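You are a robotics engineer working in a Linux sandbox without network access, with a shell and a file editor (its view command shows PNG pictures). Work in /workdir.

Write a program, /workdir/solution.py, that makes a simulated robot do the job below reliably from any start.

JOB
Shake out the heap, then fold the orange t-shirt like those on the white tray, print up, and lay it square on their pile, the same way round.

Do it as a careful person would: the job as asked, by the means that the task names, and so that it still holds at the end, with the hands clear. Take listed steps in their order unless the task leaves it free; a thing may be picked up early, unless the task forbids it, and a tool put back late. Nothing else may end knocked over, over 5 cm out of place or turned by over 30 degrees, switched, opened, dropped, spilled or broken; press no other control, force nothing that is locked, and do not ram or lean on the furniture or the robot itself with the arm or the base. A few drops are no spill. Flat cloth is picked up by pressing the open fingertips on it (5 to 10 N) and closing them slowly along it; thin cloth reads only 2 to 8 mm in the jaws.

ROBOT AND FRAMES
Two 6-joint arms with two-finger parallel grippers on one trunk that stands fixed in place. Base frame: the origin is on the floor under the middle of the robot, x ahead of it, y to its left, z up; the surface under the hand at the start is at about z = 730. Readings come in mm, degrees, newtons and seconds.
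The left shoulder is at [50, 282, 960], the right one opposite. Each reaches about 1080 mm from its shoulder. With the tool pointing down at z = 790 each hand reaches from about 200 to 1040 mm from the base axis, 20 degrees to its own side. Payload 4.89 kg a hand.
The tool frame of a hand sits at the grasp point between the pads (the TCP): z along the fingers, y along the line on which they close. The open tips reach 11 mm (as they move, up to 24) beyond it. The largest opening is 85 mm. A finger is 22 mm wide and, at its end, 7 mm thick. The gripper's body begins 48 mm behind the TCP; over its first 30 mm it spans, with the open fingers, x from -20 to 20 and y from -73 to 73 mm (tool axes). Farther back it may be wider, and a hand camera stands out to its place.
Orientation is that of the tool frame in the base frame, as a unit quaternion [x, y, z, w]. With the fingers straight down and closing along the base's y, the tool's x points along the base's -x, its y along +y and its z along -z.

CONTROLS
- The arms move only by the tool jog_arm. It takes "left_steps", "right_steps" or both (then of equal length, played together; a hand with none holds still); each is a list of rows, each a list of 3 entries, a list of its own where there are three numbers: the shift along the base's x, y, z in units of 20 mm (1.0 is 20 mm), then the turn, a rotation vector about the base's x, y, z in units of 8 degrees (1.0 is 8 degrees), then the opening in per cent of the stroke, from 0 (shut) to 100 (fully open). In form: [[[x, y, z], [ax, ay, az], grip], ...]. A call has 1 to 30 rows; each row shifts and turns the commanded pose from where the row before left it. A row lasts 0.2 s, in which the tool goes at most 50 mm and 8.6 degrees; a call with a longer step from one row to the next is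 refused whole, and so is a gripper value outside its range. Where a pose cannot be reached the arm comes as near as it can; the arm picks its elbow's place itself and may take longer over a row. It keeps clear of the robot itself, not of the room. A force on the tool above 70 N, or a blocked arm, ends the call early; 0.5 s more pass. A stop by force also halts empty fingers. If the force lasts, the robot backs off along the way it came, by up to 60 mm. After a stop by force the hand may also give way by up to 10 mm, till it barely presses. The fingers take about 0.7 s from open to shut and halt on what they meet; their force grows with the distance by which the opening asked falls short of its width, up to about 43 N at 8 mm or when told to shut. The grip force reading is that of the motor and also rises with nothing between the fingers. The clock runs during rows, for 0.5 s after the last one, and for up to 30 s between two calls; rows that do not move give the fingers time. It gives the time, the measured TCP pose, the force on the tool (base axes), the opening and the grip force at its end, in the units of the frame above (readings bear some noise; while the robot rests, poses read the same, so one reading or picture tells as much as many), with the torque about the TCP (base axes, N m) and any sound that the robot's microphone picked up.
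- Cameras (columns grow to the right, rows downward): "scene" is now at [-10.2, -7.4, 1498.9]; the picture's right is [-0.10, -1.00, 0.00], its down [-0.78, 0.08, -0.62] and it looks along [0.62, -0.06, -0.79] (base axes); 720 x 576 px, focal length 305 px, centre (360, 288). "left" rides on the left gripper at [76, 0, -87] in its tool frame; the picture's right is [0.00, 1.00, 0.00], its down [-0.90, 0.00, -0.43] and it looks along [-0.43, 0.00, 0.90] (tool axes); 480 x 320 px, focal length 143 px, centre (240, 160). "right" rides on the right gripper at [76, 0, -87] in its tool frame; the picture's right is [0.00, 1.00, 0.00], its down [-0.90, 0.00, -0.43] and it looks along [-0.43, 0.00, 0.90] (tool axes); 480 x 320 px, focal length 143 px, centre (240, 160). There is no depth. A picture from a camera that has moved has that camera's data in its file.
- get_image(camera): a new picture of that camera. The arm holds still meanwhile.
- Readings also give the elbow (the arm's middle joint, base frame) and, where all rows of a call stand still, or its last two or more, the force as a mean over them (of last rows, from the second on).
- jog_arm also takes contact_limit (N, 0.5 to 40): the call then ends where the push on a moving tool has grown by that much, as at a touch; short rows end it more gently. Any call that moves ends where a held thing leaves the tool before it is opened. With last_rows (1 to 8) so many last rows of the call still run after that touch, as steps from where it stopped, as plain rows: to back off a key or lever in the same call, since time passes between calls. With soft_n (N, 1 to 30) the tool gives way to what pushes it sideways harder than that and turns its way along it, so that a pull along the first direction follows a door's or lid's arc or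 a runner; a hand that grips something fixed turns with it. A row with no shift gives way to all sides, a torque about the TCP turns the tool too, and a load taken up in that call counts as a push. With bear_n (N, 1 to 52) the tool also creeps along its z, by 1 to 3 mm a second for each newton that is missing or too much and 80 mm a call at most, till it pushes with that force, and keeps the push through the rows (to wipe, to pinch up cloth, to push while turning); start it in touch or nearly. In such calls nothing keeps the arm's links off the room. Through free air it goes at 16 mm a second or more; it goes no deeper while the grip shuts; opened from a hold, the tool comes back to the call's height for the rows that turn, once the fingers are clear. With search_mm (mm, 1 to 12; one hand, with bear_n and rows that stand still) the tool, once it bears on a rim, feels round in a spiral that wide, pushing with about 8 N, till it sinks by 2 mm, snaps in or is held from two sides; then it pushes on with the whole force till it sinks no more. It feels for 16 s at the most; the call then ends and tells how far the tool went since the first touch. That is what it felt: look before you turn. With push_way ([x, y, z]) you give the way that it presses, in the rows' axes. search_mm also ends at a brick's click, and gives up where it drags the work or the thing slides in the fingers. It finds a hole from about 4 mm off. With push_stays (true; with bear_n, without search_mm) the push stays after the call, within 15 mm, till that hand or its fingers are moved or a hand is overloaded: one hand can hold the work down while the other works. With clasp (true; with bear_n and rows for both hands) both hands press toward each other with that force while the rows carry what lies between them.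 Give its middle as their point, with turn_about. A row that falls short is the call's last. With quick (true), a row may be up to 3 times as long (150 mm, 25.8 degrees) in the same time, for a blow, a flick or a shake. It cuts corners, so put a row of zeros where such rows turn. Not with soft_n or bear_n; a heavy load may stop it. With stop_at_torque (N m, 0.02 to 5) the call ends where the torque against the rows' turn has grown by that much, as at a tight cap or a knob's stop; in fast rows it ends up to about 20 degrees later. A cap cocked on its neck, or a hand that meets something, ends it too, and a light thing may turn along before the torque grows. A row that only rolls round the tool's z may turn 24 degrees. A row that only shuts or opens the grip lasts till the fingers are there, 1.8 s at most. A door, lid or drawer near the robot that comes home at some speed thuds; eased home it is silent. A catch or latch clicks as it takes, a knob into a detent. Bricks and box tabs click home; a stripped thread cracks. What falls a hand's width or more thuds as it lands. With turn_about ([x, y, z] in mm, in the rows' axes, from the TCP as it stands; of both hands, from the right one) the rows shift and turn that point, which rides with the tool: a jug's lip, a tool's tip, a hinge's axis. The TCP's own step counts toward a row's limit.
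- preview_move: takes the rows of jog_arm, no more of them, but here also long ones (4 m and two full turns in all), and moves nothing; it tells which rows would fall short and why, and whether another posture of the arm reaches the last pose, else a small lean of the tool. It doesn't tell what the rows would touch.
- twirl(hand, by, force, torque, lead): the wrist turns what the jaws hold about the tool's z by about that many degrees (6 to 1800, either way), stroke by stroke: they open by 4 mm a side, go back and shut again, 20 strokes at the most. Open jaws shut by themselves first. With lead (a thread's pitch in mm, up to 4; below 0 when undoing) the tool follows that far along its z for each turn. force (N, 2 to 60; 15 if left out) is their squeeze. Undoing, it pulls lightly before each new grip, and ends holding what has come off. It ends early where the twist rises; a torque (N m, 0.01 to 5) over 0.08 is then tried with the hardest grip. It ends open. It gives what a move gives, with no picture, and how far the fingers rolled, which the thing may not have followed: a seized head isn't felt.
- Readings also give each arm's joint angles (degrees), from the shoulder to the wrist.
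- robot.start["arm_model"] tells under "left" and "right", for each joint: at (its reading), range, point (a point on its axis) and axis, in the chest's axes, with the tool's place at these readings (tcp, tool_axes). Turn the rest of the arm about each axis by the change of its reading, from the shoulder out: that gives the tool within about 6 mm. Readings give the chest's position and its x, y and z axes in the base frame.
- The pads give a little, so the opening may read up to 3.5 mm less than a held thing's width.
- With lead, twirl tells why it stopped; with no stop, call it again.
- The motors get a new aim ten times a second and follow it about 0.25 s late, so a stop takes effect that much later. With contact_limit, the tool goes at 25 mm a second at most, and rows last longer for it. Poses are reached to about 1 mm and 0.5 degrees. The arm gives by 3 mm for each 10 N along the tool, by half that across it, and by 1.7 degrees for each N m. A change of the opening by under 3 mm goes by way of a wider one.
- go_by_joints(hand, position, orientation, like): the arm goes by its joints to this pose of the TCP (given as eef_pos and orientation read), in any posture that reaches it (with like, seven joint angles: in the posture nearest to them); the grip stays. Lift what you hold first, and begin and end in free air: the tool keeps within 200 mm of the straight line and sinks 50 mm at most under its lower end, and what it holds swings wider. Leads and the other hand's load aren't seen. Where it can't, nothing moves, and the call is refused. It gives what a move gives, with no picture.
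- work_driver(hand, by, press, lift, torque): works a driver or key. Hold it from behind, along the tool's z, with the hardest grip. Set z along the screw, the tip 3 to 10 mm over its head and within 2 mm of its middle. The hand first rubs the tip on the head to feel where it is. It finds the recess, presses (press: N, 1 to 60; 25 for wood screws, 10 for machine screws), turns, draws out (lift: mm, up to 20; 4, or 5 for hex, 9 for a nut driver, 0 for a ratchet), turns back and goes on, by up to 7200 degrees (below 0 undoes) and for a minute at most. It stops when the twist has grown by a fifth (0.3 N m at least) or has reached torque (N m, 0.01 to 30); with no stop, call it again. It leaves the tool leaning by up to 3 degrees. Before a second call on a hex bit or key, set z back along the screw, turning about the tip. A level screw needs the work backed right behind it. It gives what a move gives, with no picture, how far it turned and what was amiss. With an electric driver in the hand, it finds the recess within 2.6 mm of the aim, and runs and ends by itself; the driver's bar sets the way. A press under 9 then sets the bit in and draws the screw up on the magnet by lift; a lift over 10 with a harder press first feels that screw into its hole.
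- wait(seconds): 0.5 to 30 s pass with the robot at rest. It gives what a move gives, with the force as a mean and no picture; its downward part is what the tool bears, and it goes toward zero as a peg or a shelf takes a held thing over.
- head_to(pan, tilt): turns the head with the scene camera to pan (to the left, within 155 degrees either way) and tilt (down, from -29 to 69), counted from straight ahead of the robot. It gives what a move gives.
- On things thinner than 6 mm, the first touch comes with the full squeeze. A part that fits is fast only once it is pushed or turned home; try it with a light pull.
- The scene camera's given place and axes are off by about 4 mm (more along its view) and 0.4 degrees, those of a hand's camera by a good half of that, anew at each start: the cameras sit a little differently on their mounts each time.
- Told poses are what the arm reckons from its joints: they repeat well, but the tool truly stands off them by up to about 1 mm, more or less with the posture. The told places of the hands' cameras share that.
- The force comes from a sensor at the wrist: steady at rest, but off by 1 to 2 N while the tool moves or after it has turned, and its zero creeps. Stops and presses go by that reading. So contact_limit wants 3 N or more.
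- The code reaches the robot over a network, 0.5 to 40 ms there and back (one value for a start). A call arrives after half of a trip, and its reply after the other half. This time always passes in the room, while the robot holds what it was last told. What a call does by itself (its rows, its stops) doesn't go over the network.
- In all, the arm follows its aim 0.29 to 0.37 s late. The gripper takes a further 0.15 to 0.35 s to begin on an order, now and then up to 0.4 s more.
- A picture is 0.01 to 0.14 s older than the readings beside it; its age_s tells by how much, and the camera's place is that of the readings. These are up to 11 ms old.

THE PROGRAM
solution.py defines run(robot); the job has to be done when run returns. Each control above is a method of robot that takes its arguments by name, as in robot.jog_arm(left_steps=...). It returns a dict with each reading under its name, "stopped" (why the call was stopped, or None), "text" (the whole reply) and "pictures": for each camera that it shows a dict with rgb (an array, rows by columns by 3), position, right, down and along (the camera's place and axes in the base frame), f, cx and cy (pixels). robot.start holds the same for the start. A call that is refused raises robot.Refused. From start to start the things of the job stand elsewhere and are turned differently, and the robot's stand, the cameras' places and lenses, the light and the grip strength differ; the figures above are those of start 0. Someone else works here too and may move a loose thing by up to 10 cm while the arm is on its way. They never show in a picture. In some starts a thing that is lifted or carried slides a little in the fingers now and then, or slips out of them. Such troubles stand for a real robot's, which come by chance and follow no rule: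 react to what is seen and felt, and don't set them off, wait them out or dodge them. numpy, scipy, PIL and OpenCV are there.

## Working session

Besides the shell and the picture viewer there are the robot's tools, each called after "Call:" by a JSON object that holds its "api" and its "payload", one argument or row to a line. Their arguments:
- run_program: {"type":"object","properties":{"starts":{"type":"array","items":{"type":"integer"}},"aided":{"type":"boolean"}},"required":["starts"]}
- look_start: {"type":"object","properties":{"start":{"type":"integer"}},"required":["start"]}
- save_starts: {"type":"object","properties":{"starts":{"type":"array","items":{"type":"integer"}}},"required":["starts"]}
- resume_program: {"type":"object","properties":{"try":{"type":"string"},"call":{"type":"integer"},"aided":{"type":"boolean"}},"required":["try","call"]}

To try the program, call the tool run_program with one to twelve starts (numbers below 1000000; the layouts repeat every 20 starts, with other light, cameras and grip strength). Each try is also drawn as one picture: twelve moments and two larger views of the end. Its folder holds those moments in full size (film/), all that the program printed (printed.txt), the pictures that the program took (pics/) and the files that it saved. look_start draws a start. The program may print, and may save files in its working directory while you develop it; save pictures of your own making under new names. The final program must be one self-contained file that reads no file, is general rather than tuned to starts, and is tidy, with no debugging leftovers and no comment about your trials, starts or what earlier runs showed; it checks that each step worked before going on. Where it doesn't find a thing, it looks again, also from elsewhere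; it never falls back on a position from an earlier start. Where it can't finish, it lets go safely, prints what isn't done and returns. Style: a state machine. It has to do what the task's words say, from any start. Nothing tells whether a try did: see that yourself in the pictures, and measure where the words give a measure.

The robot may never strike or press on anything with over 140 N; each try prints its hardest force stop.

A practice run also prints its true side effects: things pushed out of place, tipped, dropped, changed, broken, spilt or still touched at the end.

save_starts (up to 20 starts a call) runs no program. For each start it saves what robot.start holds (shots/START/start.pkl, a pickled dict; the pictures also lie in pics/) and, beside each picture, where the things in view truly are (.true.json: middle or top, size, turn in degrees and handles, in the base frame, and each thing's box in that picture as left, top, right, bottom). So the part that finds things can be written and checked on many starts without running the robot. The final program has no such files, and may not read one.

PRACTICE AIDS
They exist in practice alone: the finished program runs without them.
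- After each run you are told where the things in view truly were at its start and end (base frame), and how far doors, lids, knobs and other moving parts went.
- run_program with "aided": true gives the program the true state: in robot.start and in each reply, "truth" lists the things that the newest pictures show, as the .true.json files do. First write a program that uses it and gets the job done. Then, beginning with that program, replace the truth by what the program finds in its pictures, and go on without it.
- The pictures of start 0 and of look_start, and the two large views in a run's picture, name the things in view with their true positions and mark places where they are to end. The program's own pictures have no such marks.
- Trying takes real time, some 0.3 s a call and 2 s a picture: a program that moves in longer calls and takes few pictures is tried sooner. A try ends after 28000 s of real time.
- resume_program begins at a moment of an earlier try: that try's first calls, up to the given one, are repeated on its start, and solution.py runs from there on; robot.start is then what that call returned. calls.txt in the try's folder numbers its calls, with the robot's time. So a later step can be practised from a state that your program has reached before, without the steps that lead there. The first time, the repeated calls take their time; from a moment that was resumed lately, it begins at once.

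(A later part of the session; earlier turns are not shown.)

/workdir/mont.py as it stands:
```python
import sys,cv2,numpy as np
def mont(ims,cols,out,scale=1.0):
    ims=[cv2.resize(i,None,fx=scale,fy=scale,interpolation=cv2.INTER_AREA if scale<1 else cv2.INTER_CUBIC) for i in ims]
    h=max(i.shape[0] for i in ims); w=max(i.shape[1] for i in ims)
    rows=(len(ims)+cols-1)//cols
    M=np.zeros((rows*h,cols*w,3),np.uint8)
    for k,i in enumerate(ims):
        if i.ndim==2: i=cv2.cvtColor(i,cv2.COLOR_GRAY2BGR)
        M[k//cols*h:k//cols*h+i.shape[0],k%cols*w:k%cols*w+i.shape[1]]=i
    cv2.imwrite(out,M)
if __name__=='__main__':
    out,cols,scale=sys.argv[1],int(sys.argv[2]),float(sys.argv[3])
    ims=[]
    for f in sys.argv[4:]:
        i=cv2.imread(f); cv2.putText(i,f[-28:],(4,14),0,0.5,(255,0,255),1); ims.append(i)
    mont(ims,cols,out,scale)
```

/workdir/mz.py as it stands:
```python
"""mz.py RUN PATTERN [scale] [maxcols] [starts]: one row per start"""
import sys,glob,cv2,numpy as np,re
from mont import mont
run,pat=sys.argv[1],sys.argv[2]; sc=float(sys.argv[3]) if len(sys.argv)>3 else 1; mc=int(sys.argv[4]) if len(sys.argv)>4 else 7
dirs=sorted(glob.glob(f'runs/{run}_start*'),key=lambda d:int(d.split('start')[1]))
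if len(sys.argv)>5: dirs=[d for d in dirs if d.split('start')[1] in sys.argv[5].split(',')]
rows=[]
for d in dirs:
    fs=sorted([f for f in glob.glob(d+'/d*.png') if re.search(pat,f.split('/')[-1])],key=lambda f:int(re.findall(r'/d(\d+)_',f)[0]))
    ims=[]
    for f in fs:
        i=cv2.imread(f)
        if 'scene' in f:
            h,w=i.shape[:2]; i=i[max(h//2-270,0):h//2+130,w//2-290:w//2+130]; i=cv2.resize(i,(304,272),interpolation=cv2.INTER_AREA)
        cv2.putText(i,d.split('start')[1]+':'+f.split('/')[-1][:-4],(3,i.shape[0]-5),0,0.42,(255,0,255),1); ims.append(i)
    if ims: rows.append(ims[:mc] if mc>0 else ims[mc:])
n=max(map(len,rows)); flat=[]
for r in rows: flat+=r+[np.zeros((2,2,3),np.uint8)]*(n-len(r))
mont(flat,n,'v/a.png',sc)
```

Call:
{"api": "run_program", "payload": {
  "starts": [0,1,2,3,4,5,6,7,8,9,10,11],
  "aided": true
}}

```text
start 0: the program ran to its end; ended at 203 s after 122 calls; force stops 0; side effects: none; picture: runs/010_start0/film.png
truly, at the start (base frame, mm): orange club t-shirt middle [556.0, 0.0, 765.0], its own corners (two of the hem, then the upper outer ends) [[637.0, -5.0, 732.0], [561.0, -23.0, 731.0], [539.0, 98.0, 731.0], [617.0, -73.0, 733.0]], the middle of its top edge [465.0, 53.0, 731.0], 17% lying open; folded orange t-shirt middle [419.0, -359.0, 786.0], turned -120.0 degrees; folded orange t-shirt middle [418.0, -362.0, 765.0], turned -118.0 degrees; folded orange t-shirt middle [426.0, -360.0, 744.0], turned -121.0 degrees; white shirt tray middle [422.0, -364.0, 735.0], turned -120.0 degrees; gray shirt tote middle [783.0, -435.0, 772.0], turned 97.0 degrees
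truly, at the end (base frame, mm): orange club t-shirt middle [654.0, 107.0, 735.0], its own corners (two of the hem, then the upper outer ends) [[894.0, -36.0, 734.0], [676.0, -158.0, 732.0], [400.0, 56.0, 731.0], [804.0, 321.0, 739.0]], the middle of its top edge [536.0, 286.0, 732.0], 88% lying open; folded orange t-shirt middle [419.0, -359.0, 786.0], turned -120.0 degrees; folded orange t-shirt middle [418.0, -362.0, 765.0], turned -118.0 degrees; folded orange t-shirt middle [426.0, -360.0, 744.0], turned -121.0 degrees; white shirt tray middle [422.0, -364.0, 735.0], turned -120.0 degrees

start 1: the program ran to its end; ended at 140 s after 92 calls; force stops 0; side effects: none; picture: runs/010_start1/film.png
truly, at the start (base frame, mm): orange club t-shirt middle [556.0, 0.0, 765.0], its own corners (two of the hem, then the upper outer ends) [[637.0, -5.0, 732.0], [561.0, -23.0, 731.0], [539.0, 98.0, 731.0], [617.0, -73.0, 733.0]], the middle of its top edge [465.0, 53.0, 731.0], 17% lying open; gray shirt tote middle [794.0, -455.0, 772.0], turned 70.0 degrees; folded orange t-shirt middle [359.0, -380.0, 786.0], turned -89.0 degrees; folded orange t-shirt middle [365.0, -385.0, 765.0], turned -88.0 degrees; folded orange t-shirt middle [367.0, -381.0, 744.0], turned -91.0 degrees
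truly, at the end (base frame, mm): orange club t-shirt middle [576.0, 195.0, 735.0], its own corners (two of the hem, then the upper outer ends) [[377.0, 67.0, 753.0], [370.0, 360.0, 752.0], [716.0, 425.0, 736.0], [657.0, 19.0, 731.0]], the middle of its top edge [796.0, 200.0, 734.0], 87% lying open
shake_out: an arm fell short
shake_out: an arm fell short
shake_out: an arm fell short
shake_out: an arm fell short
shake_out: an arm fell short
shake_out: an arm fell short
shake_out: an arm fell short
shake_out: an arm fell short

start 2: the program ran to its end; ended at 240 s after 125 calls; force stops 0; side effects: none; picture: runs/010_start2/film.png
truly, at the start (base frame, mm): orange club t-shirt middle [656.0, 0.0, 765.0], its own corners (two of the hem, then the upper outer ends) [[737.0, -5.0, 732.0], [661.0, -23.0, 731.0], [639.0, 98.0, 731.0], [717.0, -73.0, 733.0]], the middle of its top edge [565.0, 53.0, 731.0], 17% lying open; folded orange t-shirt middle [517.0, -320.0, 786.0], turned -114.0 degrees; folded orange t-shirt middle [516.0, -327.0, 765.0], turned -112.0 degrees; folded orange t-shirt middle [524.0, -322.0, 744.0], turned -115.0 degrees; white shirt tray middle [520.0, -325.0, 735.0], turned -114.0 degrees
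truly, at the end (base frame, mm): orange club t-shirt middle [469.0, -235.0, 781.0], its own corners (two of the hem, then the upper outer ends) [[581.0, -308.0, 822.0], [600.0, -388.0, 826.0], [469.0, -132.0, 750.0], [391.0, -182.0, 739.0]], the middle of its top edge [398.0, -83.0, 732.0], 39% lying open; folded orange t-shirt middle [517.0, -320.0, 786.0], turned -114.0 degrees; folded orange t-shirt middle [516.0, -327.0, 765.0], turned -112.0 degrees; folded orange t-shirt middle [524.0, -322.0, 744.0], turned -115.0 degrees; white shirt tray middle [520.0, -325.0, 735.0], turned -114.0 degrees

start 3: the program ran to its end; ended at 280 s after 154 calls; force stops 0; side effects: none; picture: runs/010_start3/film.png
truly, at the start (base frame, mm): orange club t-shirt middle [556.0, -50.0, 765.0], its own corners (two of the hem, then the upper outer ends) [[637.0, -55.0, 732.0], [561.0, -73.0, 731.0], [539.0, 48.0, 731.0], [617.0, -123.0, 733.0]], the middle of its top edge [465.0, 3.0, 731.0], 17% lying open; folded orange t-shirt middle [404.0, -320.0, 786.0], turned -75.0 degrees; folded orange t-shirt middle [410.0, -321.0, 765.0], turned -73.0 degrees; folded orange t-shirt middle [414.0, -313.0, 744.0], turned -76.0 degrees; gray shirt tote middle [831.0, -478.0, 772.0], turned 96.0 degrees; white shirt tray middle [409.0, -322.0, 735.0], turned -75.0 degrees
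truly, at the end (base frame, mm): orange club t-shirt middle [393.0, -328.0, 812.0], its own corners (two of the hem, then the upper outer ends) [[439.0, -225.0, 801.0], [465.0, -378.0, 806.0], [443.0, -306.0, 811.0], [442.0, -351.0, 815.0]], the middle of its top edge [520.0, -285.0, 793.0], 29% lying open; folded orange t-shirt middle [401.0, -321.0, 786.0], turned -74.0 degrees; folded orange t-shirt middle [407.0, -322.0, 765.0], turned -73.0 degrees; folded orange t-shirt middle [411.0, -314.0, 744.0], turned -76.0 degrees; white shirt tray middle [408.0, -322.0, 735.0], turned -75.0 degrees

start 4: the program ran to its end; ended at 255 s after 140 calls; force stops 0; side effects: none; picture: runs/010_start4/film.png
truly, at the start (base frame, mm): orange club t-shirt middle [574.0, 20.0, 765.0], its own corners (two of the hem, then the upper outer ends) [[493.0, 25.0, 732.0], [569.0, 43.0, 731.0], [591.0, -78.0, 731.0], [513.0, 93.0, 733.0]], the middle of its top edge [665.0, -33.0, 731.0], 17% lying open; folded orange t-shirt middle [421.0, -310.0, 786.0], turned -71.0 degrees; folded orange t-shirt middle [427.0, -314.0, 765.0], turned -70.0 degrees; folded orange t-shirt middle [431.0, -304.0, 744.0], turned -73.0 degrees; white shirt tray middle [426.0, -311.0, 735.0], turned -71.0 degrees; gray shirt tote middle [820.0, -487.0, 772.0], turned 91.0 degrees
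truly, at the end (base frame, mm): orange club t-shirt middle [409.0, -319.0, 810.0], its own corners (two of the hem, then the upper outer ends) [[481.0, -188.0, 798.0], [510.0, -316.0, 809.0], [432.0, -367.0, 805.0], [354.0, -309.0, 809.0]], the middle of its top edge [514.0, -299.0, 798.0], 27% lying open; folded orange t-shirt middle [421.0, -310.0, 786.0], turned -71.0 degrees; folded orange t-shirt middle [427.0, -314.0, 765.0], turned -70.0 degrees; folded orange t-shirt middle [431.0, -304.0, 744.0], turned -73.0 degrees; white shirt tray middle [426.0, -311.0, 735.0], turned -71.0 degrees

start 5: the program ran to its end; ended at 193 s after 112 calls; force stops 0; side effects: none; picture: runs/010_start5/film.png
truly, at the start (base frame, mm): orange club t-shirt middle [574.0, 20.0, 765.0], its own corners (two of the hem, then the upper outer ends) [[493.0, 25.0, 732.0], [569.0, 43.0, 731.0], [591.0, -78.0, 731.0], [513.0, 93.0, 733.0]], the middle of its top edge [665.0, -33.0, 731.0], 17% lying open; folded orange t-shirt middle [376.0, -357.0, 786.0], turned -100.0 degrees; folded orange t-shirt middle [377.0, -371.0, 765.0], turned -99.0 degrees; folded orange t-shirt middle [384.0, -367.0, 744.0], turned -102.0 degrees; white shirt tray middle [380.0, -361.0, 735.0], turned -100.0 degrees
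truly, at the end (base frame, mm): orange club t-shirt middle [604.0, 176.0, 736.0], its own corners (two of the hem, then the upper outer ends) [[553.0, -111.0, 732.0], [818.0, 28.0, 738.0], [767.0, 395.0, 741.0], [342.0, 149.0, 731.0]], the middle of its top edge [540.0, 342.0, 732.0], 84% lying open; folded orange t-shirt middle [376.0, -357.0, 786.0], turned -100.0 degrees; folded orange t-shirt middle [377.0, -371.0, 765.0], turned -99.0 degrees; folded orange t-shirt middle [384.0, -367.0, 744.0], turned -102.0 degrees; white shirt tray middle [380.0, -361.0, 735.0], turned -100.0 degrees

start 6: the program ran to its end; ended at 252 s after 137 calls; force stops 0; side effects: none; picture: runs/010_start6/film.png
truly, at the start (base frame, mm): orange club t-shirt middle [574.0, 20.0, 765.0], its own corners (two of the hem, then the upper outer ends) [[493.0, 25.0, 732.0], [569.0, 43.0, 731.0], [591.0, -78.0, 731.0], [513.0, 93.0, 733.0]], the middle of its top edge [665.0, -33.0, 731.0], 17% lying open; folded orange t-shirt middle [378.0, -304.0, 786.0], turned -82.0 degrees; folded orange t-shirt middle [385.0, -305.0, 765.0], turned -81.0 degrees; folded orange t-shirt middle [390.0, -299.0, 744.0], turned -84.0 degrees; white shirt tray middle [383.0, -307.0, 735.0], turned -83.0 degrees; gray shirt tote middle [806.0, -444.0, 772.0], turned 84.0 degrees
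truly, at the end (base frame, mm): orange club t-shirt middle [367.0, -314.0, 809.0], its own corners (two of the hem, then the upper outer ends) [[471.0, -281.0, 803.0], [466.0, -363.0, 815.0], [407.0, -309.0, 801.0], [332.0, -249.0, 808.0]], the middle of its top edge [495.0, -311.0, 799.0], 29% lying open; folded orange t-shirt middle [379.0, -304.0, 786.0], turned -82.0 degrees; folded orange t-shirt middle [385.0, -305.0, 765.0], turned -81.0 degrees; folded orange t-shirt middle [390.0, -299.0, 744.0], turned -84.0 degrees; white shirt tray middle [384.0, -307.0, 735.0], turned -83.0 degrees

start 7: the program ran to its end; ended at 303 s after 169 calls; force stops 0; side effects: none; picture: runs/010_start7/film.png
truly, at the start (base frame, mm): orange club t-shirt middle [674.0, -80.0, 765.0], its own corners (two of the hem, then the upper outer ends) [[593.0, -75.0, 732.0], [669.0, -57.0, 731.0], [691.0, -178.0, 731.0], [613.0, -7.0, 733.0]], the middle of its top edge [765.0, -133.0, 731.0], 17% lying open; folded orange t-shirt middle [490.0, -389.0, 786.0], turned -70.0 degrees; folded orange t-shirt middle [496.0, -394.0, 765.0], turned -69.0 degrees; folded orange t-shirt middle [500.0, -384.0, 744.0], turned -71.0 degrees; white shirt tray middle [495.0, -390.0, 735.0], turned -70.0 degrees; gray shirt tote middle [883.0, -555.0, 772.0], turned 76.0 degrees
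truly, at the end (base frame, mm): orange club t-shirt middle [484.0, -396.0, 812.0], its own corners (two of the hem, then the upper outer ends) [[571.0, -314.0, 807.0], [577.0, -478.0, 787.0], [498.0, -415.0, 802.0], [481.0, -439.0, 822.0]], the middle of its top edge [576.0, -342.0, 805.0], 25% lying open; folded orange t-shirt middle [493.0, -388.0, 786.0], turned -70.0 degrees; folded orange t-shirt middle [499.0, -393.0, 765.0], turned -69.0 degrees; folded orange t-shirt middle [502.0, -383.0, 744.0], turned -71.0 degrees; white shirt tray middle [497.0, -390.0, 735.0], turned -70.0 degrees

start 8: the program ran to its end; ended at 302 s after 162 calls; force stops 0; side effects: none; picture: runs/010_start8/film.png
truly, at the start (base frame, mm): orange club t-shirt middle [556.0, 0.0, 765.0], its own corners (two of the hem, then the upper outer ends) [[637.0, -4.0, 732.0], [561.0, -23.0, 731.0], [539.0, 98.0, 731.0], [617.0, -73.0, 733.0]], the middle of its top edge [465.0, 53.0, 731.0], 17% lying open; gray shirt tote middle [793.0, -467.0, 772.0], turned 76.0 degrees; folded orange t-shirt middle [386.0, -367.0, 786.0], turned -73.0 degrees; folded orange t-shirt middle [392.0, -369.0, 765.0], turned -72.0 degrees; folded orange t-shirt middle [396.0, -359.0, 744.0], turned -75.0 degrees; white shirt tray middle [391.0, -368.0, 735.0], turned -73.0 degrees
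truly, at the end (base frame, mm): orange club t-shirt middle [355.0, -390.0, 807.0], its own corners (two of the hem, then the upper outer ends) [[432.0, -316.0, 812.0], [508.0, -371.0, 816.0], [368.0, -395.0, 832.0], [377.0, -351.0, 802.0]], the middle of its top edge [379.0, -494.0, 802.0], 32% lying open; folded orange t-shirt middle [388.0, -369.0, 786.0], turned -76.0 degrees; folded orange t-shirt middle [393.0, -368.0, 765.0], turned -73.0 degrees; folded orange t-shirt middle [397.0, -359.0, 744.0], turned -75.0 degrees; white shirt tray middle [391.0, -368.0, 735.0], turned -73.0 degrees

start 9: the program ran to its end; ended at 177 s after 104 calls; force stops 0; side effects: none; picture: runs/010_start9/film.png
truly, at the start (base frame, mm): orange club t-shirt middle [574.0, 20.0, 765.0], its own corners (two of the hem, then the upper outer ends) [[493.0, 25.0, 732.0], [569.0, 43.0, 731.0], [591.0, -78.0, 731.0], [513.0, 93.0, 733.0]], the middle of its top edge [665.0, -33.0, 731.0], 17% lying open; folded orange t-shirt middle [372.0, -366.0, 786.0], turned -84.0 degrees; folded orange t-shirt middle [378.0, -367.0, 765.0], turned -82.0 degrees; folded orange t-shirt middle [384.0, -362.0, 744.0], turned -85.0 degrees; white shirt tray middle [377.0, -369.0, 735.0], turned -84.0 degrees; gray shirt tote middle [822.0, -393.0, 772.0], turned 98.0 degrees
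truly, at the end (base frame, mm): orange club t-shirt middle [524.0, 242.0, 737.0], its own corners (two of the hem, then the upper outer ends) [[722.0, 42.0, 735.0], [787.0, 312.0, 740.0], [519.0, 422.0, 739.0], [384.0, 33.0, 743.0]], the middle of its top edge [387.0, 315.0, 744.0], 78% lying open; folded orange t-shirt middle [372.0, -366.0, 786.0], turned -84.0 degrees; folded orange t-shirt middle [378.0, -367.0, 765.0], turned -82.0 degrees; folded orange t-shirt middle [384.0, -362.0, 744.0], turned -85.0 degrees; white shirt tray middle [377.0, -369.0, 735.0], turned -84.0 degrees

start 10: the program ran to its end; ended at 253 s after 142 calls; force stops 0; side effects: none; picture: runs/010_start10/film.png
truly, at the start (base frame, mm): orange club t-shirt middle [574.0, 20.0, 765.0], its own corners (two of the hem, then the upper outer ends) [[493.0, 25.0, 732.0], [569.0, 43.0, 731.0], [591.0, -78.0, 731.0], [513.0, 93.0, 733.0]], the middle of its top edge [665.0, -33.0, 731.0], 17% lying open; folded orange t-shirt middle [398.0, -358.0, 786.0], turned -107.0 degrees; folded orange t-shirt middle [399.0, -371.0, 765.0], turned -105.0 degrees; folded orange t-shirt middle [406.0, -364.0, 744.0], turned -108.0 degrees; white shirt tray middle [402.0, -362.0, 735.0], turned -107.0 degrees
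truly, at the end (base frame, mm): orange club t-shirt middle [372.0, -366.0, 809.0], its own corners (two of the hem, then the upper outer ends) [[495.0, -291.0, 826.0], [463.0, -506.0, 780.0], [383.0, -339.0, 803.0], [337.0, -376.0, 808.0]], the middle of its top edge [469.0, -380.0, 808.0], 29% lying open; folded orange t-shirt middle [399.0, -358.0, 786.0], turned -107.0 degrees; folded orange t-shirt middle [399.0, -371.0, 765.0], turned -105.0 degrees; folded orange t-shirt middle [406.0, -365.0, 744.0], turned -108.0 degrees; white shirt tray middle [403.0, -363.0, 735.0], turned -107.0 degrees

start 11: the program ran to its end; ended at 229 s after 127 calls; force stops 0; side effects: none; picture: runs/010_start11/film.png
truly, at the start (base frame, mm): orange club t-shirt middle [556.0, 0.0, 765.0], its own corners (two of the hem, then the upper outer ends) [[637.0, -5.0, 732.0], [561.0, -23.0, 731.0], [539.0, 98.0, 731.0], [617.0, -73.0, 733.0]], the middle of its top edge [465.0, 53.0, 731.0], 17% lying open; folded orange t-shirt middle [416.0, -327.0, 786.0], turned -110.0 degrees; folded orange t-shirt middle [416.0, -337.0, 765.0], turned -109.0 degrees; folded orange t-shirt middle [423.0, -331.0, 744.0], turned -112.0 degrees; white shirt tray middle [420.0, -332.0, 735.0], turned -111.0 degrees
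truly, at the end (base frame, mm): orange club t-shirt middle [401.0, -326.0, 810.0], its own corners (two of the hem, then the upper outer ends) [[486.0, -344.0, 818.0], [475.0, -396.0, 816.0], [434.0, -340.0, 802.0], [404.0, -373.0, 821.0]], the middle of its top edge [514.0, -361.0, 799.0], 26% lying open; folded orange t-shirt middle [416.0, -327.0, 786.0], turned -110.0 degrees; folded orange t-shirt middle [416.0, -337.0, 765.0], turned -109.0 degrees; folded orange t-shirt middle [423.0, -331.0, 744.0], turned -112.0 degrees; white shirt tray middle [420.0, -332.0, 735.0], turned -111.0 degrees
```

```bash
cd /workdir; grep -h VARIANT runs/010_start{0..11}/log.txt | cut -c20-; python3 mz.py 010 "inspect" 0.9 -7 0,1,2,3,4,5; cp v/a.png v/b.png; python3 mz.py 010 inspect 0.9 -7 6,7,8,9,10,11; cp v/a.png v/c.png;  python3 mz.py 010 "folded|final|carry" 0.85 7 2,3,4,6,7,8,10,11
```

```text
ARIANT 0 tilt 15.0 span 332.0 pinch False 35.0 25.0 lifted -1 carried 1
ARIANT 1 tilt 9.0 span 332.0 pinch False 28.0 25.0 lifted -1 carried -1
ARIANT 2 tilt 20.0 span 332.0 pinch True 35.0 25.0 lifted 1 carried -1
ARIANT 3 tilt 15.0 span 346.0 pinch True 28.0 25.0 lifted 1 carried 1
ARIANT 4 tilt 9.0 span 346.0 pinch False 35.0 25.0 lifted -1 carried -1
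ARIANT 5 tilt 20.0 span 346.0 pinch False 28.0 25.0 lifted 1 carried -1
ARIANT 6 tilt 15.0 span 332.0 pinch True 35.0 12.0 lifted -1 carried 1
ARIANT 7 tilt 9.0 span 332.0 pinch True 28.0 12.0 lifted -1 carried -1
ARIANT 8 tilt 20.0 span 332.0 pinch False 35.0 12.0 lifted 1 carried -1
ARIANT 9 tilt 15.0 span 346.0 pinch False 28.0 12.0 lifted 1 carried 1
ARIANT 10 tilt 9.0 span 346.0 pinch True 35.0 12.0 lifted 1 carried -1
ARIANT 11 tilt 20.0 span 346.0 pinch True 28.0 12.0 lifted -1 carried 1
```

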